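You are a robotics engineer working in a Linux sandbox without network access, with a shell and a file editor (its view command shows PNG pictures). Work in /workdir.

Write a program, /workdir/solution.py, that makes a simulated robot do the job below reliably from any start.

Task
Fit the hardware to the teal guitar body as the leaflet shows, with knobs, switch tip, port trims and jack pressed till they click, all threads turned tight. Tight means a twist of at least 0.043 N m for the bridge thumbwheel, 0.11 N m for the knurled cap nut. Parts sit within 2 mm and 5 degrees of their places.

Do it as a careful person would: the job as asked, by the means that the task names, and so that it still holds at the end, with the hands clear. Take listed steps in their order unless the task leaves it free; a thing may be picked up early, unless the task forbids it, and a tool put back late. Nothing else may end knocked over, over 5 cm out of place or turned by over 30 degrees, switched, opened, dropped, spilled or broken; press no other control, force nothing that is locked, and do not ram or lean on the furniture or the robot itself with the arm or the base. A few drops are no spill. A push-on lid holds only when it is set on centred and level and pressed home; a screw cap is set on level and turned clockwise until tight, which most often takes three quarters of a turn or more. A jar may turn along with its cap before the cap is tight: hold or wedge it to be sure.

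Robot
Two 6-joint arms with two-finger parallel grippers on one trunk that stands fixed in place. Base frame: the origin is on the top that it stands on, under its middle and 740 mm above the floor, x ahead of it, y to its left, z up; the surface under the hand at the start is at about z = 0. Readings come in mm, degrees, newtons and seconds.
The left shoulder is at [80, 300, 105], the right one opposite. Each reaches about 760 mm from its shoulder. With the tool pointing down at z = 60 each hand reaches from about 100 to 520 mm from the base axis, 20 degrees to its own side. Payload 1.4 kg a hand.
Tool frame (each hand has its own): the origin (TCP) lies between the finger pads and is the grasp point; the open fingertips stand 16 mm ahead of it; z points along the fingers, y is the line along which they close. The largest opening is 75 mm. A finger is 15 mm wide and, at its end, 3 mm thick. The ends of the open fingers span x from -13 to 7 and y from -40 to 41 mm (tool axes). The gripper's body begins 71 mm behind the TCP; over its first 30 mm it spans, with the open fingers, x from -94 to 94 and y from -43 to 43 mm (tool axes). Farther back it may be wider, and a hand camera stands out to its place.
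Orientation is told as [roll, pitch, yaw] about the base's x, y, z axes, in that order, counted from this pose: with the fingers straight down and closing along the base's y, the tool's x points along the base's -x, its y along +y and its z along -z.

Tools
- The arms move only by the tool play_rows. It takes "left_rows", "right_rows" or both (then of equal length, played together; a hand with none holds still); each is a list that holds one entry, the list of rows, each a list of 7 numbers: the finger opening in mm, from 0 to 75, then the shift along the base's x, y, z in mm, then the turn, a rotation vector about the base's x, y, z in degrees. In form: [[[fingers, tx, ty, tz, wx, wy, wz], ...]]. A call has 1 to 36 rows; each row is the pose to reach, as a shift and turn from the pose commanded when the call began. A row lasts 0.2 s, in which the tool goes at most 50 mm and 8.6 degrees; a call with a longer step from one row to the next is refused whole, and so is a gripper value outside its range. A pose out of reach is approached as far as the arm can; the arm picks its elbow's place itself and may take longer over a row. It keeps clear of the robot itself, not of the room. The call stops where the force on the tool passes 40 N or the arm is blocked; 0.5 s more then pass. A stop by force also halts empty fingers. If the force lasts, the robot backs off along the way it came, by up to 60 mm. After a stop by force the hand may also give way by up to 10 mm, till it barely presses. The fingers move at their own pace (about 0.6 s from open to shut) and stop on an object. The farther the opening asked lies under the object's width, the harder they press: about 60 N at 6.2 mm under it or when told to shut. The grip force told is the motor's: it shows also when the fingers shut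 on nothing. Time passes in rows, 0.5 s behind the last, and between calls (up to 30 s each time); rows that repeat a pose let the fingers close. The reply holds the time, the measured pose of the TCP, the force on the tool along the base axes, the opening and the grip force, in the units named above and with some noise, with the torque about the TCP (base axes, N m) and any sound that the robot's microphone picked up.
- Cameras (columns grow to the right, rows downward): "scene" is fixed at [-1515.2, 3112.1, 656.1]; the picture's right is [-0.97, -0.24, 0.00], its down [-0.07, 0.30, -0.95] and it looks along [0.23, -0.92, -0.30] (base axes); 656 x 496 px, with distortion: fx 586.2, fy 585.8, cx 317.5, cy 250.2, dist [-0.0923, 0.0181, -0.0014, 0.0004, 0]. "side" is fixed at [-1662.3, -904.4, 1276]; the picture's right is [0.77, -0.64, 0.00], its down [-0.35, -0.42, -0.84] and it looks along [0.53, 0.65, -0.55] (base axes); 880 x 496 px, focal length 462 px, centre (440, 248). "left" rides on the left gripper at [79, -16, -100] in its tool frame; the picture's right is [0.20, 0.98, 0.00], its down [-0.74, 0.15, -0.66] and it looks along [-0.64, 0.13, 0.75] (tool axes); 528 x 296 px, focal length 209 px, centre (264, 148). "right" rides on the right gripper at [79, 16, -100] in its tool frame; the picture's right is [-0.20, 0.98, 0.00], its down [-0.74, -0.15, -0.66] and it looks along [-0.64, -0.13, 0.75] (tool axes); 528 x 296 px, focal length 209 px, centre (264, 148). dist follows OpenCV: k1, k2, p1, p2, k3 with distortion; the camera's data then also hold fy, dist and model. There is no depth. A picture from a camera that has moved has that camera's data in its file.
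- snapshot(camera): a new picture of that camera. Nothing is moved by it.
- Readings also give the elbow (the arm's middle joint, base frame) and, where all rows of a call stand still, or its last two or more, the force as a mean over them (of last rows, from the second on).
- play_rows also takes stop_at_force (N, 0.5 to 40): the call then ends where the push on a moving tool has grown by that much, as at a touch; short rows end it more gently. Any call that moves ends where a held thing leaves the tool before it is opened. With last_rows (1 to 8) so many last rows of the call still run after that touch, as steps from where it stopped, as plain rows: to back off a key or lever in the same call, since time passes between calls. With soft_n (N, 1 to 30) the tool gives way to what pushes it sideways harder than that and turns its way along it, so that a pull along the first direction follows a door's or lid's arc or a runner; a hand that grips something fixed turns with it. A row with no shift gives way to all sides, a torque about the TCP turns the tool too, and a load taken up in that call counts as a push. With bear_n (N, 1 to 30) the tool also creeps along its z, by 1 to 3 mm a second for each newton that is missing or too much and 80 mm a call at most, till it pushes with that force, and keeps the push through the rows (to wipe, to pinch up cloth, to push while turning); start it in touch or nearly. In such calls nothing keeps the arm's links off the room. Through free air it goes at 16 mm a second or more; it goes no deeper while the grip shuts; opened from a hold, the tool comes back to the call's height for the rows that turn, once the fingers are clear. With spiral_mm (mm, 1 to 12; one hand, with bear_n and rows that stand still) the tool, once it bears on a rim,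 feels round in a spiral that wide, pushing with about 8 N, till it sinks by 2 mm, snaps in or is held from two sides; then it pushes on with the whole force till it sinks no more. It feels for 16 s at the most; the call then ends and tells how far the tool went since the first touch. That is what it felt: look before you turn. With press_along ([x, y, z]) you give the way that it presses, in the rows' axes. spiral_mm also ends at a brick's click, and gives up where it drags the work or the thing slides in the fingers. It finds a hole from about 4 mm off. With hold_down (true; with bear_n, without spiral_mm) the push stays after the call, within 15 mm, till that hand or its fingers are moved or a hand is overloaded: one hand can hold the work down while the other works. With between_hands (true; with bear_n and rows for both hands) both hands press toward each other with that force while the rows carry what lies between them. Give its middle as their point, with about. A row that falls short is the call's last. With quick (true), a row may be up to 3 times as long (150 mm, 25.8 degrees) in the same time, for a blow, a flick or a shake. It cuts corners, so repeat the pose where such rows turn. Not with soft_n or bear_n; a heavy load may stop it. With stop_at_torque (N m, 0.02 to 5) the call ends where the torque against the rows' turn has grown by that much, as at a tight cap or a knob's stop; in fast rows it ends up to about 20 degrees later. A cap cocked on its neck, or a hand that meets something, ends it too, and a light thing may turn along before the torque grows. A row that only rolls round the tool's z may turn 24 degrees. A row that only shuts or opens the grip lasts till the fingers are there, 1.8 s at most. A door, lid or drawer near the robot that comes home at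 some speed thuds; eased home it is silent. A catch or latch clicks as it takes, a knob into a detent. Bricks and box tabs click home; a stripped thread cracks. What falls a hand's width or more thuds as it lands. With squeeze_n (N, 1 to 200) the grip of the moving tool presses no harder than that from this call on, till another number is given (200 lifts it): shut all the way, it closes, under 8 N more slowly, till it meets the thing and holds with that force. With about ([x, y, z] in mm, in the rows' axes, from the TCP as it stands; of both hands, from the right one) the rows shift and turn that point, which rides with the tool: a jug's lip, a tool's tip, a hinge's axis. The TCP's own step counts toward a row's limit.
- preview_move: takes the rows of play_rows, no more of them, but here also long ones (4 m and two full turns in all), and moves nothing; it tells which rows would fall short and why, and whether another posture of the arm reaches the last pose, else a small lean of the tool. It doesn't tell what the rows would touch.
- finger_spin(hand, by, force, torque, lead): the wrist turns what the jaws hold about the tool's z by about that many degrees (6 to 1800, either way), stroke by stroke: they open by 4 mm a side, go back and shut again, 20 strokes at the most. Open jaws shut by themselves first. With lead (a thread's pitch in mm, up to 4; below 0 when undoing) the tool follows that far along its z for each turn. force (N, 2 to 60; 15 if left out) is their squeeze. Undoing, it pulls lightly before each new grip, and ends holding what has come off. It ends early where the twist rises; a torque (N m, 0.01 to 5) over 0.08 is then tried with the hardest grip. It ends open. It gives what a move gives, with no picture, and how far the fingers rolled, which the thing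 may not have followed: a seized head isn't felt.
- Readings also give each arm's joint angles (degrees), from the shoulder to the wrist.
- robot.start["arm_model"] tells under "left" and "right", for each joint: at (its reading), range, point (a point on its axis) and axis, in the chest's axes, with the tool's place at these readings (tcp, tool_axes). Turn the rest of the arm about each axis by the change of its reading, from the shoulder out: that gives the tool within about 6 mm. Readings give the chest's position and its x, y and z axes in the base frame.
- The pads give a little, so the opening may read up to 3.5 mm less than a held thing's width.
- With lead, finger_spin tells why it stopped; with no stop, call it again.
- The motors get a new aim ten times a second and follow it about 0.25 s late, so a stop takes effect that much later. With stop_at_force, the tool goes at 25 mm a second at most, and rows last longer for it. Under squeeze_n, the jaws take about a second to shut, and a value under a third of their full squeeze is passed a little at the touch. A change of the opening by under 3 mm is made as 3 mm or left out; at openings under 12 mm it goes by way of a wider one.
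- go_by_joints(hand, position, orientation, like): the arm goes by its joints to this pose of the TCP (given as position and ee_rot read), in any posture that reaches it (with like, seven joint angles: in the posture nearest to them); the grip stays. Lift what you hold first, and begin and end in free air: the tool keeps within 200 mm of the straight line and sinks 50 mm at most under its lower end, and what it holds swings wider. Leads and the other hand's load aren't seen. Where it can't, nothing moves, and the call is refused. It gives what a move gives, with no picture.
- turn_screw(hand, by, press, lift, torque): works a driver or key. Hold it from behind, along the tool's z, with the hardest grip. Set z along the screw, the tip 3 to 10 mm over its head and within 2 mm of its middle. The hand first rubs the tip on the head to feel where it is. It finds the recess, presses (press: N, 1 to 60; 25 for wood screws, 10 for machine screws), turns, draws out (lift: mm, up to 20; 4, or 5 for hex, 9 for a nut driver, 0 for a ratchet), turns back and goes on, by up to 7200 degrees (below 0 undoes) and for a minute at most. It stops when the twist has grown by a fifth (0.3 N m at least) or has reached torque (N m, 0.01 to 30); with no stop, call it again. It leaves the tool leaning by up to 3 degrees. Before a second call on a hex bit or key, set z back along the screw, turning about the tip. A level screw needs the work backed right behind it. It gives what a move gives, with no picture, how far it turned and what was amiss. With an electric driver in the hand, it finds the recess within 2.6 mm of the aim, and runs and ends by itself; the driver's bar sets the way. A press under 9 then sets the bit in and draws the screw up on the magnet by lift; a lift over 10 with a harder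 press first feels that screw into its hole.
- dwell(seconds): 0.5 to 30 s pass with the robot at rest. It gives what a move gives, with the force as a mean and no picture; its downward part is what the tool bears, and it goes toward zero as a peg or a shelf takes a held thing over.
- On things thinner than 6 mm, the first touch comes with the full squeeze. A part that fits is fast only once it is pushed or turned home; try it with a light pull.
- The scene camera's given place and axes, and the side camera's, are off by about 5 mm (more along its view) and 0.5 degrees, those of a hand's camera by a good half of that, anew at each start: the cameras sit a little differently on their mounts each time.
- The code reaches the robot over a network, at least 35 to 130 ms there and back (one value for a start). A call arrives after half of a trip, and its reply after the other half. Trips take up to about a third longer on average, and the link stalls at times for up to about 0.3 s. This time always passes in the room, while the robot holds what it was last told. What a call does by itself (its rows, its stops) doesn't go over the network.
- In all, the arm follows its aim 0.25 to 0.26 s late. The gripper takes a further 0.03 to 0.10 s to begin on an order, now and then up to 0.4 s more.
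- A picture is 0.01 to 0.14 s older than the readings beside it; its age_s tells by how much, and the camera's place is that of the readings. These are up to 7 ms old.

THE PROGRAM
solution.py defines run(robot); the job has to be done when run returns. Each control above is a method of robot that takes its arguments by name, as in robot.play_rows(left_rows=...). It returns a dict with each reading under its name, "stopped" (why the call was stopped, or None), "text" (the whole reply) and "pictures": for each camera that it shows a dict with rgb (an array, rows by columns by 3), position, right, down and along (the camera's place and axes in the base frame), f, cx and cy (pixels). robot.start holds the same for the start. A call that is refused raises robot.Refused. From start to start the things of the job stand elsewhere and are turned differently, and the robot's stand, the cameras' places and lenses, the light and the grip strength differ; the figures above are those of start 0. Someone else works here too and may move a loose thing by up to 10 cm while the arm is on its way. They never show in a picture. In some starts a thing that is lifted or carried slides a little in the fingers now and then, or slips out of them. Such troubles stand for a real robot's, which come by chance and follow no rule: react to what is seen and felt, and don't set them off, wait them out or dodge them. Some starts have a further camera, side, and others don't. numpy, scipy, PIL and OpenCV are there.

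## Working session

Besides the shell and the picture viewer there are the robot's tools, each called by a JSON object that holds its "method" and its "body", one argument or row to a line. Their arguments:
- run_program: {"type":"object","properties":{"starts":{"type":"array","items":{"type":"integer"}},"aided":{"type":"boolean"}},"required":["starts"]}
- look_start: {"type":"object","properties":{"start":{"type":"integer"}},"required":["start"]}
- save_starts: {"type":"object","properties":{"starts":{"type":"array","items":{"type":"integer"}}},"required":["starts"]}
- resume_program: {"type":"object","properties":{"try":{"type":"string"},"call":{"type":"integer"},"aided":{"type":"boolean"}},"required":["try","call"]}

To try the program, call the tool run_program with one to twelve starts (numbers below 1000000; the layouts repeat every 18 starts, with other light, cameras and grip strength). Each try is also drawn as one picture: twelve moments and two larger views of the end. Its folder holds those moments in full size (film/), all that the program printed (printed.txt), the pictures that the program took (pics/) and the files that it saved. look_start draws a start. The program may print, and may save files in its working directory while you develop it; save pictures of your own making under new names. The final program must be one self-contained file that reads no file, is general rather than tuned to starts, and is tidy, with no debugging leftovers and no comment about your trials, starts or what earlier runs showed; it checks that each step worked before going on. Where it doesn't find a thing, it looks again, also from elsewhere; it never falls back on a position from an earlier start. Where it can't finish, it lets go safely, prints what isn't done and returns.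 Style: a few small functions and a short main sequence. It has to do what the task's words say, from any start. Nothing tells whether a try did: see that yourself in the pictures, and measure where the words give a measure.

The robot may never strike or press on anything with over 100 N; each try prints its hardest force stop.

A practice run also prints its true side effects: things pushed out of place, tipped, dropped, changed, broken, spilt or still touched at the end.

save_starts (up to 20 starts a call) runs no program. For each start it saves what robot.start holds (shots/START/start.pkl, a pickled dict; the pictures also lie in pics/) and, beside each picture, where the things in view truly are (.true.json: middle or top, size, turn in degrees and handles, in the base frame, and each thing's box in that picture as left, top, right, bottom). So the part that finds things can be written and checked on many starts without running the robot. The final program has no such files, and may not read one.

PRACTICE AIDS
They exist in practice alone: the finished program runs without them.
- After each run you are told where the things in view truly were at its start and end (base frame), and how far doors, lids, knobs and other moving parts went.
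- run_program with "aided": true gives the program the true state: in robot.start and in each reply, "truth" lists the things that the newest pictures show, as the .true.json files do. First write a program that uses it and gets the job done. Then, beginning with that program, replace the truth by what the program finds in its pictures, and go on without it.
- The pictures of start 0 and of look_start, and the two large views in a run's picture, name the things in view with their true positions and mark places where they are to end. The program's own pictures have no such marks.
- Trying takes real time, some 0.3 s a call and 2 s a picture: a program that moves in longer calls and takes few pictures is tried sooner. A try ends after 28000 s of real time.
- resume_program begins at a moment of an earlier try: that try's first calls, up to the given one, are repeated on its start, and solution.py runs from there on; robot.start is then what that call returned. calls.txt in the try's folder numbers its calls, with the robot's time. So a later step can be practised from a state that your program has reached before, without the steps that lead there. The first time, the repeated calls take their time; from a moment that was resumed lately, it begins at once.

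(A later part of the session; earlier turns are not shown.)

{"method": "run_program", "body": {
  "starts": [144,90,72,108,126,36,127,128,129,131,133,135],
  "aided": true
}}

```text
start 144: the program ran to its end; ended at 331 s after 156 calls; force stops 0; side effects: none; picture: runs/038_start144/film.png
truly, at the start (base frame, mm): open black pickup middle [153.0, -444.0, 12.0], turned 109.0 degrees; covered silver pickup middle [405.0, -410.0, 12.0], turned 73.0 degrees; pickup ring middle [280.0, -615.0, 4.0], turned 174.0 degrees; pickup ring middle [548.0, -402.0, 4.0], turned -38.0 degrees; silver tailpiece middle [409.0, 131.0, 6.0], turned -75.0 degrees; control panel middle [301.0, 213.0, 18.0], turned 19.0 degrees; black knob middle [402.0, 300.0, 9.0], turned -96.0 degrees; knurled cap nut middle [326.0, -493.0, 27.0], turned -88.0 degrees; knurled cap nut middle [366.0, -492.0, 27.0], turned -88.0 degrees; amber switch tip middle [406.0, -491.0, 29.0], turned -88.0 degrees; large port trim middle [432.0, 372.0, 8.0], turned 90.0 degrees; peg board middle [346.0, -493.0, 13.0], turned -88.0 degrees; teal guitar body middle [358.0, -99.0, 29.0], turned -90.0 degrees; hardware leaflet middle [644.0, -100.0, 133.0], turned -90.0 degrees; lid middle [615.0, -650.0, 88.0], turned -90.0 degrees; biscuit tin middle [615.0, -650.0, 43.0], turned -90.0 degrees
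truly, at the end (base frame, mm): open black pickup middle [153.0, -444.0, 12.0], turned 109.0 degrees; covered silver pickup middle [405.0, -410.0, 12.0], turned 73.0 degrees; pickup ring middle [159.0, 56.0, 4.0], turned 155.0 degrees; pickup ring middle [548.0, -402.0, 4.0], turned -38.0 degrees; gold bridge middle [235.0, 129.0, 6.0], turned -91.0 degrees; silver tailpiece middle [409.0, 131.0, 6.0], turned -75.0 degrees; control panel middle [252.0, 242.0, 18.0], turned 16.0 degrees; black knob middle [51.0, 187.0, 9.0], turned -142.0 degrees; black knob middle [402.0, 300.0, 9.0], turned -96.0 degrees; black knob middle [556.0, 186.0, 9.0], turned -144.0 degrees; large port trim middle [432.0, 372.0, 8.0], turned 90.0 degrees; small port trim middle [638.0, 192.0, 8.0], turned -21.0 degrees; teal guitar body middle [358.0, -99.0, 29.0], turned -90.0 degrees; peg board middle [346.0, -493.0, 13.0], turned -88.0 degrees
[(array([234., 298.]), 0), (array([562., 183.]), 17), (array([408., 299.]), 0)]

start 90: the program ran to its end; ended at 356 s after 168 calls; force stops 0; side effects: none; picture: runs/038_start90/film.png
truly, at the start (base frame, mm): open black pickup middle [153.0, -444.0, 12.0], turned 109.0 degrees; covered silver pickup middle [405.0, -410.0, 12.0], turned 73.0 degrees; pickup ring middle [280.0, -615.0, 4.0], turned 174.0 degrees; pickup ring middle [548.0, -402.0, 4.0], turned -38.0 degrees; silver tailpiece middle [409.0, 131.0, 6.0], turned -75.0 degrees; control panel middle [301.0, 213.0, 18.0], turned 19.0 degrees; black knob middle [402.0, 300.0, 9.0], turned -96.0 degrees; knurled cap nut middle [326.0, -493.0, 27.0], turned -88.0 degrees; knurled cap nut middle [366.0, -492.0, 27.0], turned -88.0 degrees; amber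 switch tip middle [406.0, -491.0, 29.0], turned -88.0 degrees; large port trim middle [432.0, 372.0, 8.0], turned 90.0 degrees; peg board middle [346.0, -493.0, 13.0], turned -88.0 degrees; teal guitar body middle [358.0, -99.0, 29.0], turned -90.0 degrees; hardware leaflet middle [644.0, -100.0, 133.0], turned -90.0 degrees; lid middle [615.0, -650.0, 88.0], turned -90.0 degrees; biscuit tin middle [615.0, -650.0, 43.0], turned -90.0 degrees
truly, at the end (base frame, mm): open black pickup middle [153.0, -444.0, 12.0], turned 109.0 degrees; covered silver pickup middle [405.0, -410.0, 12.0], turned 73.0 degrees; pickup ring middle [202.0, -289.0, 4.0], turned -135.0 degrees; pickup ring middle [548.0, -402.0, 4.0], turned -38.0 degrees; gold bridge middle [235.0, 129.0, 6.0], turned -91.0 degrees; silver tailpiece middle [409.0, 131.0, 6.0], turned -75.0 degrees; control panel middle [301.0, 213.0, 18.0], turned 19.0 degrees; black knob middle [151.0, 182.0, 9.0], turned -151.0 degrees; black knob middle [402.0, 300.0, 9.0], turned -96.0 degrees; black knob middle [228.0, 298.0, 9.0], turned -124.0 degrees; knurled cap nut middle [326.0, -493.0, 27.0], turned -88.0 degrees; bridge thumbwheel middle [286.0, -495.0, 23.0], turned -88.0 degrees; knurled cap nut middle [366.0, -492.0, 27.0], turned -88.0 degrees; amber switch tip middle [406.0, -491.0, 29.0], turned -88.0 degrees; jack socket middle [270.0, -361.0, 10.0], turned -105.0 degrees; small port trim middle [296.0, 407.0, 8.0], turned -129.0 degrees
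[(array([408., 298.]), 0), (array([233., 298.]), 0), (array([562., 183.]), 16), (array([155., 184.]), 0)]

start 72: the program ran to its end; ended at 339 s after 160 calls; force stops 0; side effects: none; picture: runs/038_start72/film.png
truly, at the start (base frame, mm): open black pickup middle [153.0, -444.0, 12.0], turned 109.0 degrees; covered silver pickup middle [405.0, -410.0, 12.0], turned 73.0 degrees; pickup ring middle [280.0, -615.0, 4.0], turned 174.0 degrees; pickup ring middle [548.0, -402.0, 4.0], turned -38.0 degrees; gold bridge middle [235.0, 129.0, 6.0], turned -91.0 degrees; silver tailpiece middle [409.0, 131.0, 6.0], turned -75.0 degrees; control panel middle [301.0, 213.0, 18.0], turned 19.0 degrees; black knob middle [402.0, 300.0, 9.0], turned -96.0 degrees; knurled cap nut middle [326.0, -493.0, 27.0], turned -88.0 degrees; knurled cap nut middle [366.0, -492.0, 27.0], turned -88.0 degrees; amber switch tip middle [406.0, -491.0, 29.0], turned -88.0 degrees; jack socket middle [270.0, -361.0, 10.0], turned -105.0 degrees; large port trim middle [432.0, 372.0, 8.0], turned 90.0 degrees; small port trim middle [638.0, 192.0, 8.0], turned -21.0 degrees; peg board middle [346.0, -493.0, 13.0], turned -88.0 degrees; teal guitar body middle [358.0, -99.0, 29.0], turned -90.0 degrees
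truly, at the end (base frame, mm): open black pickup middle [153.0, -444.0, 12.0], turned 109.0 degrees; covered silver pickup middle [405.0, -410.0, 12.0], turned 73.0 degrees; pickup ring middle [233.0, 471.0, 4.0], turned 120.0 degrees; pickup ring middle [548.0, -402.0, 4.0], turned -38.0 degrees; gold bridge middle [235.0, 129.0, 6.0], turned -91.0 degrees; silver tailpiece middle [409.0, 131.0, 6.0], turned -75.0 degrees; control panel middle [301.0, 213.0, 18.0], turned 19.0 degrees; black knob middle [126.0, 171.0, 9.0], turned -127.0 degrees; black knob middle [228.0, 298.0, 9.0], turned -124.0 degrees; jack socket middle [270.0, -361.0, 10.0], turned -105.0 degrees; large port trim middle [432.0, 372.0, 8.0], turned 90.0 degrees; small port trim middle [638.0, 192.0, 8.0], turned -21.0 degrees; peg board middle [346.0, -493.0, 13.0], turned -88.0 degrees
[(array([234., 298.]), 0), (array([561., 183.]), 16), (array([408., 299.]), 0), (array([132., 171.]), 19)]

start 108: the program ran to its end; ended at 326 s after 164 calls; force stops 1, the hardest at 40 N; side effects: none; picture: runs/038_start108/film.png
truly, at the start (base frame, mm): open black pickup middle [153.0, -444.0, 12.0], turned 109.0 degrees; covered silver pickup middle [405.0, -410.0, 12.0], turned 73.0 degrees; pickup ring middle [280.0, -615.0, 4.0], turned 174.0 degrees; pickup ring middle [548.0, -402.0, 4.0], turned -38.0 degrees; silver tailpiece middle [409.0, 131.0, 6.0], turned -75.0 degrees; control panel middle [301.0, 213.0, 18.0], turned 19.0 degrees; black knob middle [402.0, 300.0, 9.0], turned -96.0 degrees; knurled cap nut middle [326.0, -493.0, 27.0], turned -88.0 degrees; knurled cap nut middle [366.0, -492.0, 27.0], turned -88.0 degrees; amber switch tip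 middle [406.0, -491.0, 29.0], turned -88.0 degrees; large port trim middle [432.0, 372.0, 8.0], turned 90.0 degrees; peg board middle [346.0, -493.0, 13.0], turned -88.0 degrees; teal guitar body middle [358.0, -99.0, 29.0], turned -90.0 degrees; hardware leaflet middle [644.0, -100.0, 133.0], turned -90.0 degrees; lid middle [615.0, -650.0, 88.0], turned -90.0 degrees; biscuit tin middle [615.0, -650.0, 43.0], turned -90.0 degrees
truly, at the end (base frame, mm): open black pickup middle [153.0, -444.0, 12.0], turned 109.0 degrees; covered silver pickup middle [405.0, -410.0, 12.0], turned 73.0 degrees; pickup ring middle [235.0, 470.0, 4.0], turned -60.0 degrees; pickup ring middle [548.0, -402.0, 4.0], turned -38.0 degrees; silver tailpiece middle [409.0, 131.0, 6.0], turned -75.0 degrees; control panel middle [376.0, 213.0, 18.0], turned 18.0 degrees; black knob middle [126.0, 171.0, 9.0], turned -127.0 degrees; large port trim middle [432.0, 372.0, 8.0], turned 90.0 degrees; peg board middle [346.0, -493.0, 13.0], turned -88.0 degrees
[(array([561., 183.]), 16), (array([408., 300.]), 0), (array([233., 298.]), 0), (array([130., 171.]), 17)]

start 126: the program ran to its end; ended at 280 s after 134 calls; force stops 0; side effects: none; picture: runs/038_start126/film.png
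truly, at the start (base frame, mm): open black pickup middle [153.0, -444.0, 12.0], turned 109.0 degrees; covered silver pickup middle [405.0, -410.0, 12.0], turned 73.0 degrees; pickup ring middle [280.0, -615.0, 4.0], turned 174.0 degrees; pickup ring middle [548.0, -402.0, 4.0], turned -38.0 degrees; gold bridge middle [235.0, 129.0, 6.0], turned -91.0 degrees; silver tailpiece middle [409.0, 131.0, 6.0], turned -75.0 degrees; control panel middle [301.0, 213.0, 18.0], turned 19.0 degrees; black knob middle [50.0, 173.0, 9.0], turned -135.0 degrees; black knob middle [402.0, 300.0, 9.0], turned -96.0 degrees; black knob middle [228.0, 298.0, 9.0], turned -124.0 degrees; black knob middle [556.0, 186.0, 9.0], turned -144.0 degrees; knurled cap nut middle [326.0, -493.0, 27.0], turned -88.0 degrees; knurled cap nut middle [366.0, -492.0, 27.0], turned -88.0 degrees; amber switch tip middle [406.0, -491.0, 29.0], turned -88.0 degrees; jack socket middle [270.0, -361.0, 10.0], turned -105.0 degrees; small port trim middle [296.0, 407.0, 8.0], turned -129.0 degrees
truly, at the end (base frame, mm): open black pickup middle [153.0, -444.0, 12.0], turned 109.0 degrees; covered silver pickup middle [405.0, -410.0, 12.0], turned 73.0 degrees; pickup ring middle [76.0, 140.0, 4.0], turned 176.0 degrees; pickup ring middle [548.0, -402.0, 4.0], turned -38.0 degrees; gold bridge middle [235.0, 129.0, 6.0], turned -91.0 degrees; silver tailpiece middle [409.0, 131.0, 6.0], turned -75.0 degrees; control panel middle [301.0, 213.0, 18.0], turned 19.0 degrees; black knob middle [111.0, 168.0, 9.0], turned -130.0 degrees; black knob middle [402.0, 300.0, 9.0], turned -96.0 degrees; black knob middle [228.0, 298.0, 9.0], turned -124.0 degrees; black knob middle [556.0, 186.0, 9.0],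 turned -144.0 degrees; bridge thumbwheel middle [246.0, -496.0, 23.0], turned -88.0 degrees; knurled cap nut middle [326.0, -493.0, 27.0], turned -88.0 degrees; bridge thumbwheel middle [286.0, -495.0, 23.0], turned -88.0 degrees; knurled cap nut middle [366.0, -492.0, 27.0], turned -88.0 degrees; amber switch tip middle [406.0, -491.0, 29.0], turned -88.0 degrees
[(array([578., 178.]), 121), (array([233., 297.]), 0), (array([408., 298.]), 0), (array([115., 169.]), 152)]

start 36: the program ran to its end; ended at 295 s after 141 calls; force stops 0; side effects: none; picture: runs/038_start36/film.png
truly, at the start (base frame, mm): open black pickup middle [153.0, -444.0, 12.0], turned 109.0 degrees; covered silver pickup middle [405.0, -410.0, 12.0], turned 73.0 degrees; pickup ring middle [280.0, -615.0, 4.0], turned 174.0 degrees; pickup ring middle [548.0, -402.0, 4.0], turned -38.0 degrees; silver tailpiece middle [409.0, 131.0, 6.0], turned -75.0 degrees; control panel middle [301.0, 213.0, 18.0], turned 19.0 degrees; black knob middle [402.0, 300.0, 9.0], turned -96.0 degrees; knurled cap nut middle [326.0, -493.0, 27.0], turned -88.0 degrees; knurled cap nut middle [366.0, -492.0, 27.0], turned -88.0 degrees; amber switch tip middle [406.0, -491.0, 29.0], turned -88.0 degrees; large port trim middle [432.0, 372.0, 8.0], turned 90.0 degrees; peg board middle [346.0, -493.0, 13.0], turned -88.0 degrees; teal guitar body middle [358.0, -99.0, 29.0], turned -90.0 degrees; hardware leaflet middle [644.0, -100.0, 133.0], turned -90.0 degrees; lid middle [615.0, -650.0, 88.0], turned -90.0 degrees; biscuit tin middle [615.0, -650.0, 43.0], turned -90.0 degrees
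truly, at the end (base frame, mm): open black pickup middle [153.0, -444.0, 12.0], turned 109.0 degrees; covered silver pickup middle [405.0, -410.0, 12.0], turned 73.0 degrees; pickup ring middle [548.0, -402.0, 4.0], turned -38.0 degrees; gold bridge middle [235.0, 129.0, 6.0], turned -91.0 degrees; silver tailpiece middle [409.0, 131.0, 6.0], turned -75.0 degrees; control panel middle [301.0, 213.0, 18.0], turned 19.0 degrees; black knob middle [124.0, 169.0, 9.0], turned -130.0 degrees; black knob middle [228.0, 298.0, 9.0], turned -124.0 degrees; large port trim middle [432.0, 372.0, 8.0], turned 90.0 degrees; teal guitar body middle [358.0, -99.0, 29.0], turned -90.0 degrees; peg board middle [346.0, -493.0, 13.0], turned -88.0 degrees; hardware leaflet middle [644.0, -100.0, 133.0], turned -90.0 degrees
[(array([234., 298.]), 0), (array([409., 298.]), 0), (array([562., 183.]), 17), (array([129., 170.]), 24)]

start 127: the program ran to its end; ended at 443 s after 265 calls; force stops 0; side effects: none; picture: runs/038_start127/film.png
truly, at the start (base frame, mm): open black pickup middle [245.0, -358.0, 12.0], turned 2.0 degrees; covered silver pickup middle [395.0, -387.0, 12.0], turned 159.0 degrees; pickup ring middle [96.0, -457.0, 4.0], turned 33.0 degrees; pickup ring middle [448.0, -609.0, 4.0], turned -15.0 degrees; silver tailpiece middle [427.0, 125.0, 6.0], turned -77.0 degrees; control panel middle [511.0, 212.0, 18.0], turned 9.0 degrees; black knob middle [439.0, 414.0, 9.0], turned -47.0 degrees; black knob middle [552.0, 320.0, 9.0], turned 91.0 degrees; bridge thumbwheel middle [265.0, -505.0, 23.0], turned -90.0 degrees; knurled cap nut middle [345.0, -505.0, 27.0], turned -90.0 degrees; bridge thumbwheel middle [305.0, -505.0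, 23.0], turned -90.0 degrees; knurled cap nut middle [385.0, -505.0, 27.0], turned -90.0 degrees; amber switch tip middle [425.0, -505.0, 29.0], turned -90.0 degrees; small port trim middle [485.0, 300.0, 8.0], turned 49.0 degrees; small port trim middle [341.0, 230.0, 8.0], turned 87.0 degrees; peg board middle [365.0, -505.0, 13.0], turned -90.0 degrees
truly, at the end (base frame, mm): open black pickup middle [245.0, -358.0, 12.0], turned 2.0 degrees; covered silver pickup middle [351.0, -173.0, 40.0], turned -90.0 degrees; pickup ring middle [96.0, -457.0, 4.0], turned 33.0 degrees; pickup ring middle [448.0, -609.0, 4.0], turned -15.0 degrees; silver tailpiece middle [427.0, 125.0, 6.0], turned -77.0 degrees; control panel middle [511.0, 212.0, 18.0], turned 9.0 degrees; amber switch tip middle [425.0, -505.0, 29.0], turned -90.0 degrees; jack socket middle [549.0, -417.0, 10.0], turned -13.0 degrees; teal guitar body middle [358.0, -99.0, 29.0], turned -90.0 degrees; hardware leaflet middle [645.0, -106.0, 133.0], turned -89.0 degrees; peg board middle [365.0, -505.0, 13.0], turned -90.0 degrees

start 128: the program ran to its end; ended at 406 s after 219 calls; force stops 0; side effects: none; picture: runs/038_start128/film.png
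truly, at the start (base frame, mm): open black pickup middle [283.0, -317.0, 12.0], turned 170.0 degrees; covered silver pickup middle [503.0, -266.0, 12.0], turned 168.0 degrees; pickup ring middle [152.0, -230.0, 4.0], turned 96.0 degrees; pickup ring middle [330.0, -474.0, 4.0], turned -129.0 degrees; gold bridge middle [124.0, 168.0, 6.0], turned -122.0 degrees; silver tailpiece middle [383.0, 272.0, 6.0], turned 90.0 degrees; control panel middle [565.0, 328.0, 18.0], turned -21.0 degrees; black knob middle [445.0, 533.0, 9.0], turned 73.0 degrees; black knob middle [459.0, 231.0, 9.0], turned -156.0 degrees; black knob middle [387.0, 498.0, 9.0], turned 96.0 degrees; bridge thumbwheel middle [359.0, -374.0, 23.0], turned -86.0 degrees; knurled cap nut middle [439.0, -368.0, 27.0], turned -86.0 degrees; bridge thumbwheel middle [399.0, -371.0, 23.0], turned -86.0 degrees; knurled cap nut middle [479.0, -365.0, 27.0], turned -86.0 degrees; amber switch tip middle [519.0, -362.0, 29.0], turned -86.0 degrees; jack socket middle [246.0, -416.0, 10.0], turned 71.0 degrees
truly, at the end (base frame, mm): open black pickup middle [283.0, -317.0, 12.0], turned 170.0 degrees; covered silver pickup middle [351.0, -72.0, 40.0], turned -90.0 degrees; pickup ring middle [152.0, -230.0, 4.0], turned 96.0 degrees; pickup ring middle [330.0, -474.0, 4.0], turned -129.0 degrees; gold bridge middle [124.0, 168.0, 6.0], turned -122.0 degrees; control panel middle [565.0, 328.0, 18.0], turned -21.0 degrees; black knob middle [445.0, 533.0, 9.0], turned 73.0 degrees; black knob middle [387.0, 498.0, 9.0], turned 96.0 degrees; knurled cap nut middle [439.0, -368.0, 27.0], turned -86.0 degrees; bridge thumbwheel middle [399.0, -371.0, 23.0], turned -86.0 degrees; knurled cap nut middle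 [479.0, -365.0, 27.0], turned -86.0 degrees; amber switch tip middle [519.0, -362.0, 29.0], turned -86.0 degrees; jack socket middle [246.0, -416.0, 10.0], turned 71.0 degrees; large port trim middle [432.0, 438.0, 8.0], turned 2.0 degrees; small port trim middle [216.0, 387.0, 8.0], turned -50.0 degrees; teal guitar body middle [358.0, 1.0, 29.0], turned -90.0 degrees

start 129: the program ran to its end; ended at 473 s after 248 calls; force stops 0; side effects: none; picture: runs/038_start129/film.png
truly, at the start (base frame, mm): open black pickup middle [160.0, -724.0, 12.0], turned 75.0 degrees; covered silver pickup middle [392.0, -541.0, 12.0], turned -177.0 degrees; pickup ring middle [196.0, -561.0, 4.0], turned -118.0 degrees; pickup ring middle [559.0, -597.0, 4.0], turned -76.0 degrees; gold bridge middle [291.0, -92.0, 6.0], turned 90.0 degrees; silver tailpiece middle [133.0, 73.0, 6.0], turned 129.0 degrees; control panel middle [363.0, -23.0, 18.0], turned 5.0 degrees; black knob middle [285.0, 168.0, 9.0], turned 126.0 degrees; black knob middle [415.0, 193.0, 9.0], turned 16.0 degrees; black knob middle [112.0, -19.0, 9.0], turned -145.0 degrees; black knob middle [483.0, 6.0, 9.0], turned 170.0 degrees; bridge thumbwheel middle [265.0, -705.0, 23.0], turned -90.0 degrees; knurled cap nut middle [345.0, -705.0, 27.0], turned -90.0 degrees; bridge thumbwheel middle [305.0, -705.0, 23.0], turned -90.0 degrees; knurled cap nut middle [385.0, -705.0, 27.0], turned -90.0 degrees; amber switch tip middle [425.0, -705.0, 29.0], turned -90.0 degrees
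truly, at the end (base frame, mm): open black pickup middle [160.0, -724.0, 12.0], turned 75.0 degrees; covered silver pickup middle [351.0, -372.0, 40.0], turned -90.0 degrees; pickup ring middle [196.0, -561.0, 4.0], turned -118.0 degrees; pickup ring middle [559.0, -597.0, 4.0], turned -76.0 degrees; gold bridge middle [291.0, -92.0, 6.0], turned 90.0 degrees; silver tailpiece middle [133.0, 73.0, 6.0], turned 129.0 degrees; control panel middle [363.0, -23.0, 18.0], turned 5.0 degrees; black knob middle [285.0, 168.0, 9.0], turned 126.0 degrees; black knob middle [415.0, 193.0, 9.0], turned 16.0 degrees; black knob middle [112.0, -19.0, 9.0], turned -145.0 degrees; black knob middle [483.0, 6.0, 9.0], turned 170.0 degrees; bridge thumbwheel middle [265.0, -705.0, 23.0], turned -90.0 degrees; knurled cap nut middle [345.0, -705.0, 27.0], turned -90.0 degrees; bridge thumbwheel middle [305.0, -705.0, 23.0], turned -90.0 degrees; amber switch tip middle [425.0, -705.0, 29.0], turned -90.0 degrees; jack socket middle [222.0, -655.0, 10.0], turned -70.0 degrees

start 131: the program ran to its end; ended at 415 s after 202 calls; force stops 0; side effects: none; picture: runs/038_start131/film.png
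truly, at the start (base frame, mm): open black pickup middle [646.0, -126.0, 12.0], turned 42.0 degrees; covered silver pickup middle [129.0, -44.0, 12.0], turned 44.0 degrees; pickup ring middle [311.0, -80.0, 4.0], turned -32.0 degrees; pickup ring middle [435.0, -126.0, 4.0], turned -126.0 degrees; gold bridge middle [553.0, 472.0, 6.0], turned -92.0 degrees; silver tailpiece middle [547.0, 641.0, 6.0], turned 76.0 degrees; control panel middle [405.0, 458.0, 18.0], turned -5.0 degrees; black knob middle [482.0, 528.0, 9.0], turned -166.0 degrees; amber switch tip middle [367.0, -236.0, 29.0], turned -91.0 degrees; jack socket middle [448.0, -316.0, 10.0], turned -32.0 degrees; large port trim middle [161.0, 551.0, 8.0], turned 29.0 degrees; small port trim middle [341.0, 700.0, 8.0], turned 105.0 degrees; teal guitar body middle [358.0, 201.0, 29.0], turned -90.0 degrees; peg board middle [307.0, -234.0, 13.0], turned -91.0 degrees; lid middle [615.0, -350.0, 88.0], turned -90.0 degrees; biscuit tin middle [615.0, -350.0, 43.0], turned -90.0 degrees
truly, at the end (base frame, mm): open black pickup middle [646.0, -126.0, 12.0], turned 42.0 degrees; covered silver pickup middle [351.0, 128.0, 40.0], turned 90.0 degrees; pickup ring middle [311.0, -80.0, 4.0], turned -32.0 degrees; pickup ring middle [435.0, -126.0, 4.0], turned -126.0 degrees; gold bridge middle [553.0, 472.0, 6.0], turned -92.0 degrees; silver tailpiece middle [547.0, 641.0, 6.0], turned 76.0 degrees; control panel middle [405.0, 458.0, 18.0], turned -5.0 degrees; black knob middle [482.0, 528.0, 9.0], turned -166.0 degrees; large port trim middle [161.0, 551.0, 8.0], turned 29.0 degrees; small port trim middle [341.0, 700.0, 8.0], turned 105.0 degrees; teal guitar body middle [358.0, 201.0, 29.0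], turned -90.0 degrees; hardware leaflet middle [639.0, 200.0, 133.0], turned -91.0 degrees; peg board middle [307.0, -234.0, 13.0], turned -91.0 degrees

start 133: the program ran to its end; ended at 326 s after 167 calls; force stops 0; side effects: none; picture: runs/038_start133/film.png
truly, at the start (base frame, mm): open black pickup middle [446.0, 18.0, 12.0], turned 89.0 degrees; covered silver pickup middle [601.0, -97.0, 12.0], turned -70.0 degrees; pickup ring middle [300.0, -225.0, 4.0], turned 8.0 degrees; pickup ring middle [127.0, 57.0, 4.0], turned 80.0 degrees; gold bridge middle [177.0, 517.0, 6.0], turned 77.0 degrees; silver tailpiece middle [532.0, 643.0, 6.0], turned 29.0 degrees; control panel middle [383.0, 575.0, 18.0], turned 40.0 degrees; black knob middle [368.0, 715.0, 9.0], turned -11.0 degrees; black knob middle [100.0, 551.0, 9.0], turned 12.0 degrees; black knob middle [406.0, 707.0, 9.0], turned -85.0 degrees; black knob middle [527.0, 548.0, 9.0], turned -169.0 degrees; bridge thumbwheel middle [272.0, -102.0, 23.0], turned -85.0 degrees; knurled cap nut middle [352.0, -95.0, 27.0], turned -85.0 degrees; bridge thumbwheel middle [312.0, -98.0, 23.0], turned -85.0 degrees; knurled cap nut middle [392.0, -91.0, 27.0], turned -85.0 degrees; amber switch tip middle [432.0, -88.0, 29.0], turned -85.0 degrees
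truly, at the end (base frame, mm): open black pickup middle [352.0, 312.0, 40.0], turned -90.0 degrees; covered silver pickup middle [601.0, -97.0, 12.0], turned -70.0 degrees; pickup ring middle [300.0, -225.0, 4.0], turned 8.0 degrees; pickup ring middle [127.0, 57.0, 4.0], turned 80.0 degrees; gold bridge middle [177.0, 517.0, 6.0], turned 77.0 degrees; silver tailpiece middle [532.0, 643.0, 6.0], turned 29.0 degrees; control panel middle [383.0, 575.0, 18.0], turned 40.0 degrees; black knob middle [100.0, 551.0, 9.0], turned 12.0 degrees; black knob middle [527.0, 548.0, 9.0], turned -169.0 degrees; bridge thumbwheel middle [272.0, -102.0, 23.0], turned -85.0 degrees; knurled cap nut middle [352.0, -95.0, 27.0], turned -85.0 degrees; bridge thumbwheel middle [312.0, -98.0, 23.0], turned -85.0 degrees; knurled cap nut middle [392.0, -91.0, 27.0], turned -85.0 degrees; jack socket middle [254.0, 14.0, 10.0], turned 121.0 degrees; small port trim middle [256.0, 859.0, 8.0], turned 109.0 degrees; large port trim middle [246.0, 740.0, 8.0], turned -40.0 degrees

start 135: the program ran to its end; ended at 329 s after 174 calls; force stops 0; side effects: none; picture: runs/038_start135/film.png
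truly, at the start (base frame, mm): open black pickup middle [186.0, -159.0, 12.0], turned -8.0 degrees; covered silver pickup middle [291.0, -142.0, 12.0], turned -152.0 degrees; pickup ring middle [366.0, -254.0, 4.0], turned -89.0 degrees; pickup ring middle [528.0, -178.0, 4.0], turned 169.0 degrees; gold bridge middle [233.0, 401.0, 6.0], turned 2.0 degrees; silver tailpiece middle [323.0, 521.0, 6.0], turned 75.0 degrees; control panel middle [358.0, 415.0, 18.0], turned 155.0 degrees; black knob middle [229.0, 498.0, 9.0], turned 29.0 degrees; black knob middle [486.0, 431.0, 9.0], turned 122.0 degrees; black knob middle [283.0, 311.0, 9.0], turned -151.0 degrees; amber switch tip middle [336.0, -325.0, 29.0], turned -82.0 degrees; jack socket middle [452.0, -267.0, 10.0], turned -37.0 degrees; small port trim middle [501.0, 348.0, 8.0], turned -44.0 degrees; large port trim middle [586.0, 443.0, 8.0], turned -40.0 degrees; small port trim middle [608.0, 531.0, 8.0], turned 173.0 degrees; peg board middle [277.0, -333.0, 13.0], turned -82.0 degrees
truly, at the end (base frame, mm): open black pickup middle [352.0, 112.0, 40.0], turned -90.0 degrees; covered silver pickup middle [291.0, -142.0, 12.0], turned -152.0 degrees; pickup ring middle [366.0, -254.0, 4.0], turned -89.0 degrees; pickup ring middle [528.0, -178.0, 4.0], turned 169.0 degrees; gold bridge middle [233.0, 401.0, 6.0], turned 2.0 degrees; silver tailpiece middle [323.0, 521.0, 6.0], turned 75.0 degrees; control panel middle [358.0, 415.0, 18.0], turned 155.0 degrees; black knob middle [486.0, 431.0, 9.0], turned 122.0 degrees; black knob middle [283.0, 311.0, 9.0], turned -151.0 degrees; jack socket middle [452.0, -267.0, 10.0], turned -37.0 degrees; small port trim middle [501.0, 348.0, 8.0],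 turned -44.0 degrees; large port trim middle [586.0, 443.0, 8.0], turned -40.0 degrees; small port trim middle [608.0, 531.0, 8.0], turned 173.0 degrees; teal guitar body middle [358.0, 101.0, 29.0], turned -90.0 degrees; hardware leaflet middle [644.0, 100.0, 133.0], turned -90.0 degrees; peg board middle [277.0, -333.0, 13.0], turned -82.0 degrees
```

```bash
cd /workdir; for s in 144 90 72 108 126 36; do echo == $s; grep -n "SWEEP\|Mishap\|PLAN\|put down\|gripped\|TEXT\|focus" runs/038_start$s/log.txt | cut -c1-220; done; for s in 127 128 129 131 133 135; do echo == $s; grep  "DROP\|Mishap\|HUNT\|TRUTH\|PLAN" runs/038_start$s/log.txt | cut -c1-170; done
```

```text
== 144
271:96 PLAN pickup ring right 220.5 False 0.00 [278.8 -614.7] [132.0 72.0 0.00]
274:100 focus 0.98 397 [0.53 -0.34 0.10 0.11 0.02 0.01]
276:103 gripped 44.6 46 [0.00 -2.10 0.50]
288:112 put down [132.0 72.0 0.00] 0.00 [0.30 1.90 1.10]
289:113 PLAN pickup ring left 202.6 False 0.00 [132.5 72.0] [276.0 504.0 0.00]
295:120 focus 0.94 415 [0.39 -0.03 0.34 0.03 0.01 -0.00]
297:122 gripped 44.8 46 [0.30 -0.80 1.90]
303:132 put down [276.0 504.0 0.00] 0.00 [0.20 -1.50 -0.60]
304:133 PLAN pickup ring left 193.0 True 20.0 [275.7 504.1] [14.7 121.0 3.03]
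310:137 focus 0.82 355 [0.30 0.09 0.28 -0.01 0.00 0.11]
312:139 gripped 8.70 10 [-2.10 -1.20 1.40]
315:143 focus 0.92 26 [1.83 -1.06 -0.04 0.00 0.00 0.01]
317:145 focus 1.00 38 [0.10 -0.22 -0.02 -0.00 -0.00 0.02]
318:146 SWEEP [-0.63 -1.07 0.68 -0.01 0.17 0.17] [79.9 -3.11 0.00]
322:152 TEXT play_rows stopped in row 7 (left hand): the held thing left the tool; the commanded pose is now the measured one
323:152 PRINT Mishap: the left arm was stopped: stopped in row 7 (left hand): the held thing left the tool; the commanded pose is now the measured one.
== 90
237:90 PLAN pickup ring right 213.4 False 0.00 [278.7 -614.7] [132.0 72.0 0.00]
240:95 focus 0.98 390 [0.25 -0.05 0.04 0.10 0.02 -0.04]
242:97 gripped 44.9 46 [-0.40 -0.10 1.60]
256:107 put down [132.0 72.0 0.00] 0.00 [-1.40 -2.20 -1.00]
257:108 PLAN pickup ring left 159.9 True 10.00 [132.2 70.3] [10.1 124.4 3.02]
262:115 focus 0.99 427 [-0.75 -0.17 0.20 0.03 -0.03 -0.27]
264:118 gripped 8.80 10 [0.20 0.60 -0.30]
268:123 focus 1.00 77 [-0.03 0.06 -0.12 0.01 0.00 0.04]
270:125 focus 1.00 94 [-0.27 0.15 -0.06 0.01 0.02 0.04]
271:126 SWEEP [-0.71 -0.03 0.32 -0.31 0.20 -0.05] [79.2 -11.1 -0.00]
272:128 TEXT play_rows left hand out of reach, approached as far as the arm can: row 6 (row 6: the arm would meet the robot's body; short by 5.0 mm and 0.0 degrees)
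273:128 PRINT Mishap: the left arm fell short.
274:129 TEXT play_rows left hand out of reach, approached as far as the arm can: row 1 (row 1: the arm would meet the robot's body; short by 11.0 mm and 0.0 degrees)
275:130 TEXT play_rows left hand out of reach, approached as far as the arm can: row 1 (row 1: the arm would meet the robot's body; short by 13.0 mm and 0.0 degrees)
276:131 TEXT play_rows left hand out of reach, approached as far as the arm can: row 1 (row 1: the arm would meet the robot's body; short by 11.0 mm and 0.0 degrees)
308:139 PLAN pickup ring right 150.8 True 0.00 [44.1 142.2] [54.3 109.1 3.02]
314:145 focus 0.91 380 [-0.86 0.59 0.39 -0.01 -0.04 0.00]
316:147 gripped 8.80 10 [0.20 -1.80 -0.60]
321:151 focus 1.00 15 [1.09 0.60 0.02 0.00 0.00 -0.00]
323:153 focus 1.00 45 [0.66 1.36 -0.00 -0.00 -0.00 -0.03]
324:154 SWEEP [-0.79 -0.31 -0.29 -0.33 0.19 0.28] [78.6 15.0 -0.00]
345:167 put down [204.0 -288.0 0.00] 0.00 [-0.90 -0.50 -0.70]
== 72
224:88 PLAN pickup ring right 222.3 False 0.00 [280.0 -614.4] [132.0 -108.0 0.00]
227:94 focus 0.98 408 [1.01 0.47 0.02 0.14 0.01 0.15]
229:96 gripped 44.9 46 [1.30 -2.60 -0.10]
237:105 put down [132.0 -108.0 0.00] 0.00 [-0.50 -0.90 0.80]
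238:106 PLAN pickup ring left 201.1 True 20.0 [131.7 -109.1] [12.7 123.2 3.00]
242:113 focus 1.00 444 [0.56 0.34 0.30 -0.00 -0.02 0.03]
244:115 gripped 8.70 10 [-1.90 1.70 1.70]
245:116 PRINT Mishap: no free way was found.
257:124 put down [492.0 252.0 0.00] 0.00 [0.80 0.20 1.10]
271:129 PLAN pickup ring left 175.1 True 20.0 [492.4 251.4] [16.2 120.2 3.02]
282:134 focus 0.99 378 [0.30 -0.45 0.21 -0.01 0.01 -0.11]
284:139 gripped 8.80 10 [3.00 -0.90 1.00]
287:143 focus 1.00 25 [1.36 -0.15 -0.02 0.00 -0.00 0.02]
289:145 focus 1.00 43 [-0.25 -0.23 -0.04 0.00 0.00 0.04]
290:146 SWEEP [-0.61 0.37 0.64 -0.07 -0.16 0.24] [80.0 -2.78 -0.00]
300:159 put down [240.0 468.0 0.00] 0.00 [-1.40 0.40 3.40]
== 108
209:83 PLAN pickup ring right 211.7 False 0.00 [279.3 -614.3] [132.0 72.0 0.00]
212:88 focus 0.99 395 [-0.81 -0.32 -0.24 0.14 0.02 -0.08]
214:90 gripped 45.0 46 [0.50 -0.10 1.10]
228:100 put down [132.0 72.0 0.00] 0.00 [-0.20 -2.10 -0.30]
229:101 PLAN pickup ring left 196.3 True 20.0 [132.4 72.1] [13.2 122.6 2.99]
235:108 focus 1.00 381 [0.65 0.69 0.99 0.05 0.02 0.21]
237:113 TEXT play_rows stops so far: 1, the hardest at 40 N | stopped in row 1 (left hand): the force on the tool passed its limit at 40 N (the readings are from after the stop); the commanded pose is now the measured on
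238:113 gripped 15.6 10 [0.10 -0.60 -0.40]
239:113 PRINT Mishap: the fingers did not close well on the pickup ring.
240:114 TEXT play_rows stops so far: 1, the hardest at 40 N
241:115 TEXT play_rows stops so far: 1, the hardest at 40 N
242:116 TEXT play_rows stops so far: 1, the hardest at 40 N
251:118 TEXT play_rows stops so far: 1, the hardest at 40 N
266:119 PLAN pickup ring left 209.6 False 0.00 [131.2 72.1] [168.0 468.0 0.00]
267:120 TEXT play_rows stops so far: 1, the hardest at 40 N
275:122 TEXT play_rows stops so far: 1, the hardest at 40 N
276:123 focus 0.94 415 [0.06 -0.17 0.70 0.02 -0.02 0.09]
277:124 TEXT play_rows stops so far: 1, the hardest at 40 N
279:125 TEXT play_rows stops so far: 1, the hardest at 40 N
280:125 gripped 45.0 46 [0.40 0.30 -0.70]
281:126 TEXT play_rows stops so far: 1, the hardest at 40 N
282:127 TEXT play_rows stops so far: 1, the hardest at 40 N
283:128 TEXT play_rows stops so far: 1, the hardest at 40 N
286:130 TEXT play_rows stops so far: 1, the hardest at 40 N
287:131 TEXT play_rows stops so far: 1, the hardest at 40 N
289:132 TEXT play_rows stops so far: 1, the hardest at 40 N
291:133 TEXT play_rows stops so far: 1, the hardest at 40 N
293:134 TEXT play_rows stops so far: 1, the hardest at 40 N
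294:135 TEXT play_rows stops so far: 1, the hardest at 40 N
295:135 put down [168.0 468.0 0.00] 0.00 [-0.40 0.30 0.90]
296:136 TEXT play_rows stops so far: 1, the hardest at 40 N
297:136 PLAN pickup ring left 192.5 True 20.0 [167.9 468.5] [15.3 120.9 3.02]
298:137 TEXT play_rows stops so far: 1, the hardest at 40 N
303:139 TEXT play_rows stops so far: 1, the hardest at 40 N
304:140 focus 0.99 353 [0.36 -0.36 0.46 -0.03 0.01 -0.13]
305:141 TEXT play_rows stops so far: 1, the hardest at 40 N
307:142 TEXT play_rows stops so far: 1, the hardest at 40 N
308:142 gripped 8.70 10 [-0.10 0.50 0.60]
309:143 TEXT play_rows stops so far: 1, the hardest at 40 N
310:144 TEXT play_rows stops so far: 1, the hardest at 40 N
311:145 TEXT play_rows stops so far: 1, the hardest at 40 N
314:147 focus 0.99 27 [1.45 0.38 -0.02 0.00 0.00 -0.02]
315:148 TEXT play_rows stops so far: 1, the hardest at 40 N
317:149 focus 1.00 39 [0.12 0.11 -0.03 0.00 0.01 0.03]
318:150 TEXT play_rows stops so far: 1, the hardest at 40 N
319:150 SWEEP [-0.20 -0.33 0.61 -0.19 -0.01 0.12] [80.0 -2.48 -0.00]
320:151 TEXT play_rows stops so far: 1, the hardest at 40 N
321:152 TEXT play_rows stops so far: 1, the hardest at 40 N
322:153 TEXT play_rows stops so far: 1, the hardest at 40 N
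323:154 TEXT play_rows stops so far: 1, the hardest at 40 N
327:156 TEXT play_rows stops so far: 1, the hardest at 40 N
328:157 TEXT play_rows stops so far: 1, the hardest at 40 N
332:159 TEXT play_rows stops so far: 1, the hardest at 40 N
333:160 TEXT play_rows stops so far: 1, the hardest at 40 N
335:161 TEXT play_rows stops so far: 1, the hardest at 40 N
337:162 TEXT play_rows stops so far: 1, the hardest at 40 N
338:163 TEXT play_rows stops so far: 1, the hardest at 40 N
339:163 put down [240.0 468.0 0.00] 0.00 [-0.90 0.00 -0.60]
340:164 TEXT play_rows stops so far: 1, the hardest at 40 N
== 126
229:86 PLAN pickup ring right 220.1 False 0.00 [278.9 -617.1] [132.0 72.0 0.00]
232:90 focus 0.99 393 [-0.45 0.12 -0.12 0.08 0.01 -0.00]
234:92 gripped 44.9 46 [-0.80 1.80 -0.30]
248:102 put down [132.0 72.0 0.00] 0.00 [-0.20 -1.50 -0.10]
249:103 PLAN pickup ring left 184.2 True 20.0 [132.2 71.5] [12.9 121.8 2.99]
254:110 focus 0.98 445 [0.16 -0.61 0.80 -0.01 -0.02 -0.00]
256:113 gripped 8.80 10 [2.00 -2.00 -0.10]
260:118 focus 1.00 75 [0.11 0.27 -0.05 0.01 0.01 -0.01]
262:120 focus 1.00 77 [-0.02 -0.17 -0.08 0.01 -0.00 -0.10]
263:121 SWEEP [-0.02 -0.34 0.12 0.44 -0.15 -0.01] [79.7 -6.69 -0.00]
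264:123 TEXT play_rows left hand out of reach, approached as far as the arm can: row 12 (row 12: the arm would meet the robot's body; short by 6.0 mm and 0.0 degrees)
265:123 PRINT Mishap: the left arm fell short.
266:124 TEXT play_rows left hand out of reach, approached as far as the arm can: row 1 (row 1: the arm would meet the robot's body; short by 12.0 mm and 0.0 degrees)
267:125 TEXT play_rows left hand out of reach, approached as far as the arm can: row 1 (row 1: the arm would meet the robot's body; short by 12.0 mm and 0.0 degrees)
268:126 TEXT play_rows left hand out of reach, approached as far as the arm can: row 1 (row 1: the arm would meet the robot's body; short by 12.0 mm and 0.0 degrees)
269:128 TEXT play_rows left hand out of reach, approached as far as the arm can: row 1 (row 1: the arm would meet the robot's body; short by 4.0 mm and 1.0 degrees)
270:129 TEXT play_rows left hand out of reach, approached as far as the arm can: row 1 (row 1: the arm would meet the robot's body; short by 5.0 mm and 2.0 degrees)
== 36
222:87 PLAN pickup ring right 210.3 False 0.00 [279.8 -615.3] [132.0 72.0 0.00]
225:91 focus 0.98 436 [0.79 0.45 -0.36 0.05 -0.00 0.07]
227:95 gripped 45.0 46 [1.50 -2.50 2.70]
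241:105 put down [132.0 72.0 0.00] 0.00 [0.40 -0.30 1.50]
242:106 PLAN pickup ring left 177.6 True 20.0 [132.1 72.1] [12.3 123.3 3.01]
247:113 focus 0.98 450 [-0.01 -0.29 0.54 0.02 0.00 -0.05]
249:115 gripped 8.80 10 [0.30 0.50 2.50]
253:120 focus 1.00 75 [0.26 0.23 -0.07 0.01 0.01 0.01]
255:122 focus 1.00 67 [-0.35 -0.22 -0.12 0.01 -0.00 0.03]
256:123 SWEEP [0.23 0.07 0.46 0.05 -0.03 0.06] [79.6 -8.30 -0.00]
257:126 TEXT play_rows left hand out of reach, approached as far as the arm can: row 1 (row 1: the arm would meet the robot's body; short by 5.0 mm and 0.0 degrees)
258:126 PRINT Mishap: the left arm fell short.
263:136 put down [240.0 468.0 0.00] 0.00 [-0.60 -1.30 2.80]
== 127
85 PLAN silver pickup right 0.00 True 0.00 0.00 [391.0 -387.3 0.14] 51 0.00 0.00
85 DROP silver pickup 84.0 [178.8 -662.5 45.7]
115 HUNT silver pickup 6 0.60 [195.7 -648.8 35.0] 90.0 90.0 True
115 TRUTH after silver pickup (((190.0 -653.0 35.0) 90 121.0))
115 PLAN silver pickup right 249.2 False 35.0 45.0 [195.7 -648.8 35.0] 51 90.0 10.0
137 HUNT silver pickup 2 0.86 [252.1 -631.9 22.0] 180.0 180.0 True
137 TRUTH after silver pickup (((256.0 -630.0 12.0) 180 -148.0))
137 PLAN silver pickup right 894.4 False 41.0 45.0 [252.1 -631.9 22.0] 75 180.0 94.0
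156 HUNT silver pickup 2 0.63 [237.3 -611.3 19.1] 90.0 90.0 True
156 TRUTH after silver pickup (((246.0 -620.0 19.0) 90 -61.0))
156 PLAN silver pickup right 387.5 False 10.00 45.0 [237.3 -611.3 19.1] 75 90.0 35.0
174 HUNT silver pickup 1 0.65 [241.3 -616.0 0.00] 0.00 0.00 False
174 TRUTH after silver pickup (((245.0 -615.0 12.0) 0 119.0))
174 PLAN silver pickup right 0.00 True 0.00 0.00 [241.3 -616.0 0.00] 51 0.00 0.00
== 128
82 PLAN silver pickup right 65.5 True 21.0 21.0 [509.9 -261.9 0.19] 51 0.00 0.00
82 DROP silver pickup 89.0 [265.2 -525.4 36.9]
107 HUNT silver pickup 4 0.62 [239.7 -524.3 44.1] 90.7 90.0 True
107 TRUTH after silver pickup (((243.0 -532.0 35.0) 90 -62.0))
107 PLAN silver pickup right 315.0 False 21.7 45.0 [239.7 -524.3 44.1] 51 90.7 25.0
126 HUNT silver pickup 2 0.86 [309.7 -576.6 22.0] 180.0 180.0 True
126 TRUTH after silver pickup (((298.0 -580.0 12.0) 180 -92.0))
126 PLAN silver pickup right 957.7 False 43.0 50.0 [309.7 -576.6 22.0] 75 180.0 87.0
145 HUNT silver pickup 2 0.88 [207.5 -577.3 22.0] 180.0 180.0 True
145 TRUTH after silver pickup (((196.0 -579.0 12.0) 180 177.0))
145 PLAN silver pickup right 892.1 False 41.0 45.0 [207.5 -577.3 22.0] 75 180.0 94.0
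165 HUNT silver pickup 2 0.71 [134.8 -575.5 19.1] 90.0 90.0 True
165 TRUTH after silver pickup (((113.0 -583.0 19.0) 90 -151.0))
165 PLAN silver pickup right 209.3 False 35.0 45.0 [134.8 -575.5 19.1] 75 90.0 10.0
182 HUNT silver pickup 1 0.64 [246.4 -553.3 0.00] 0.00 0.00 False
182 TRUTH after silver pickup (((236.0 -556.0 12.0) 0 120.0))
182 PLAN silver pickup right 9.67 True 7.00 7.00 [246.4 -553.3 0.00] 51 0.00 0.00
== 129
81 PLAN silver pickup right 7.70 True 7.00 7.00 [399.2 -544.1 0.02] 51 0.00 0.00
81 DROP silver pickup 84.0 [70.8 -518.5 45.7]
101 HUNT silver pickup 2 0.66 [68.2 -503.0 44.1] 88.1 90.0 True
101 TRUTH after silver pickup (((73.0 -501.0 35.0) 90 -58.0))
101 PLAN silver pickup right 140.6 False 52.5 35.0 [68.2 -503.0 44.1] 51 88.1 1.00
103 PRINT Mishap: the silver pickup is gone.
111 HUNT silver pickup 3 0.67 [89.1 -500.3 37.5] 85.1 90.0 True
111 TRUTH after silver pickup (((73.0 -501.0 35.0) 90 -58.0))
111 PLAN silver pickup right 173.5 False 36.3 45.0 [89.1 -500.3 37.5] 51 85.1 4.00
127 PLAN silver pickup right 7.86 True 7.00 7.00 [78.8 -731.0 0.00] 51 0.00 0.00
131 PRINT Mishap: the silver pickup lies the other way up.
131 PLAN silver pickup right 928.3 False 47.0 50.0 [82.7 -733.0 22.0] 75 180.0 83.0
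151 HUNT silver pickup 2 0.89 [139.1 -610.5 22.0] 180.0 180.0 True
151 TRUTH after silver pickup (((132.0 -609.0 12.0) 180 0.00))
151 PLAN silver pickup right 892.1 False 41.0 45.0 [139.1 -610.5 22.0] 75 180.0 94.0
171 HUNT silver pickup 2 0.72 [204.3 -1.28 19.1] 90.0 90.0 True
171 TRUTH after silver pickup (((200.0 9.00 19.0) 90 -120.0))
171 PLAN silver pickup left 215.5 False 35.0 45.0 [204.3 -1.28 19.1] 75 90.0 10.0
192 HUNT silver pickup 1 0.60 [358.5 287.2 0.00] 0.00 0.00 False
192 TRUTH after silver pickup (((346.0 289.0 12.0) 0 3.00))
192 PLAN silver pickup left 63.0 False 0.00 0.00 [358.5 287.2 0.00] 51 0.00 0.00
207 PLAN silver pickup right 3.03 True 0.00 0.00 [168.0 -107.9 0.00] 51 0.00 0.00
== 131
74 PLAN silver pickup right 90.8 False 20.0 20.0 [116.6 -42.4 0.21] 51 0.00 0.00
74 DROP silver pickup 100.0 [290.5 -298.9 49.6]
98 HUNT silver pickup 4 0.67 [289.0 -290.2 38.0] 89.9 90.0 True
98 TRUTH after silver pickup (((302.0 -303.0 35.0) 90 152.0))
98 PLAN silver pickup right 129.5 False 54.0 35.0 [289.0 -290.2 38.0] 51 89.9 1.00
100 PRINT Mishap: the silver pickup is gone.
123 HUNT silver pickup 8 0.62 [295.4 -290.3 36.5] 95.1 90.0 True
123 TRUTH after silver pickup (((302.0 -303.0 35.0) 90 152.0))
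123 PLAN silver pickup right 166.0 False 46.1 45.0 [295.4 -290.3 36.5] 51 95.1 4.00
143 PLAN silver pickup right 60.2 False 0.00 0.00 [371.6 -325.0 0.00] 51 0.00 0.00
159 PLAN silver pickup left 0.24 True 0.00 0.00 [239.5 1.34 0.00] 51 0.00 0.00
== 133
68 PLAN black pickup left 22.7 True 7.00 7.00 [438.0 15.9 -0.01] 51 0.00 0.00
68 DROP black pickup 97.0 [70.8 -93.5 48.9]
97 HUNT black pickup 6 0.77 [65.9 -91.4 35.0] 90.0 90.0 True
97 TRUTH after black pickup (((83.0 -96.0 35.0) 90 60.0))
97 PLAN black pickup right 151.1 False 54.0 35.0 [65.9 -91.4 35.0] 51 90.0 1.00
119 PLAN black pickup left 0.00 True 0.00 0.00 [72.0 -70.9 0.00] 51 0.00 0.00
== 135
87 PLAN black pickup left 24.7 True 14.0 14.0 [180.1 -161.4 0.02] 51 0.00 0.00
87 DROP black pickup 100.0 [142.9 626.5 49.6]
112 HUNT black pickup 2 0.61 [139.7 629.2 35.0] 90.0 90.0 True
112 TRUTH after black pickup (((152.0 625.0 35.0) 90 60.0))
112 PLAN black pickup left 145.3 False 54.0 35.0 [139.7 629.2 35.0] 51 90.0 1.00
130 PLAN black pickup left 1.51 True 0.00 0.00 [223.0 602.3 0.00] 51 0.00 0.00
```

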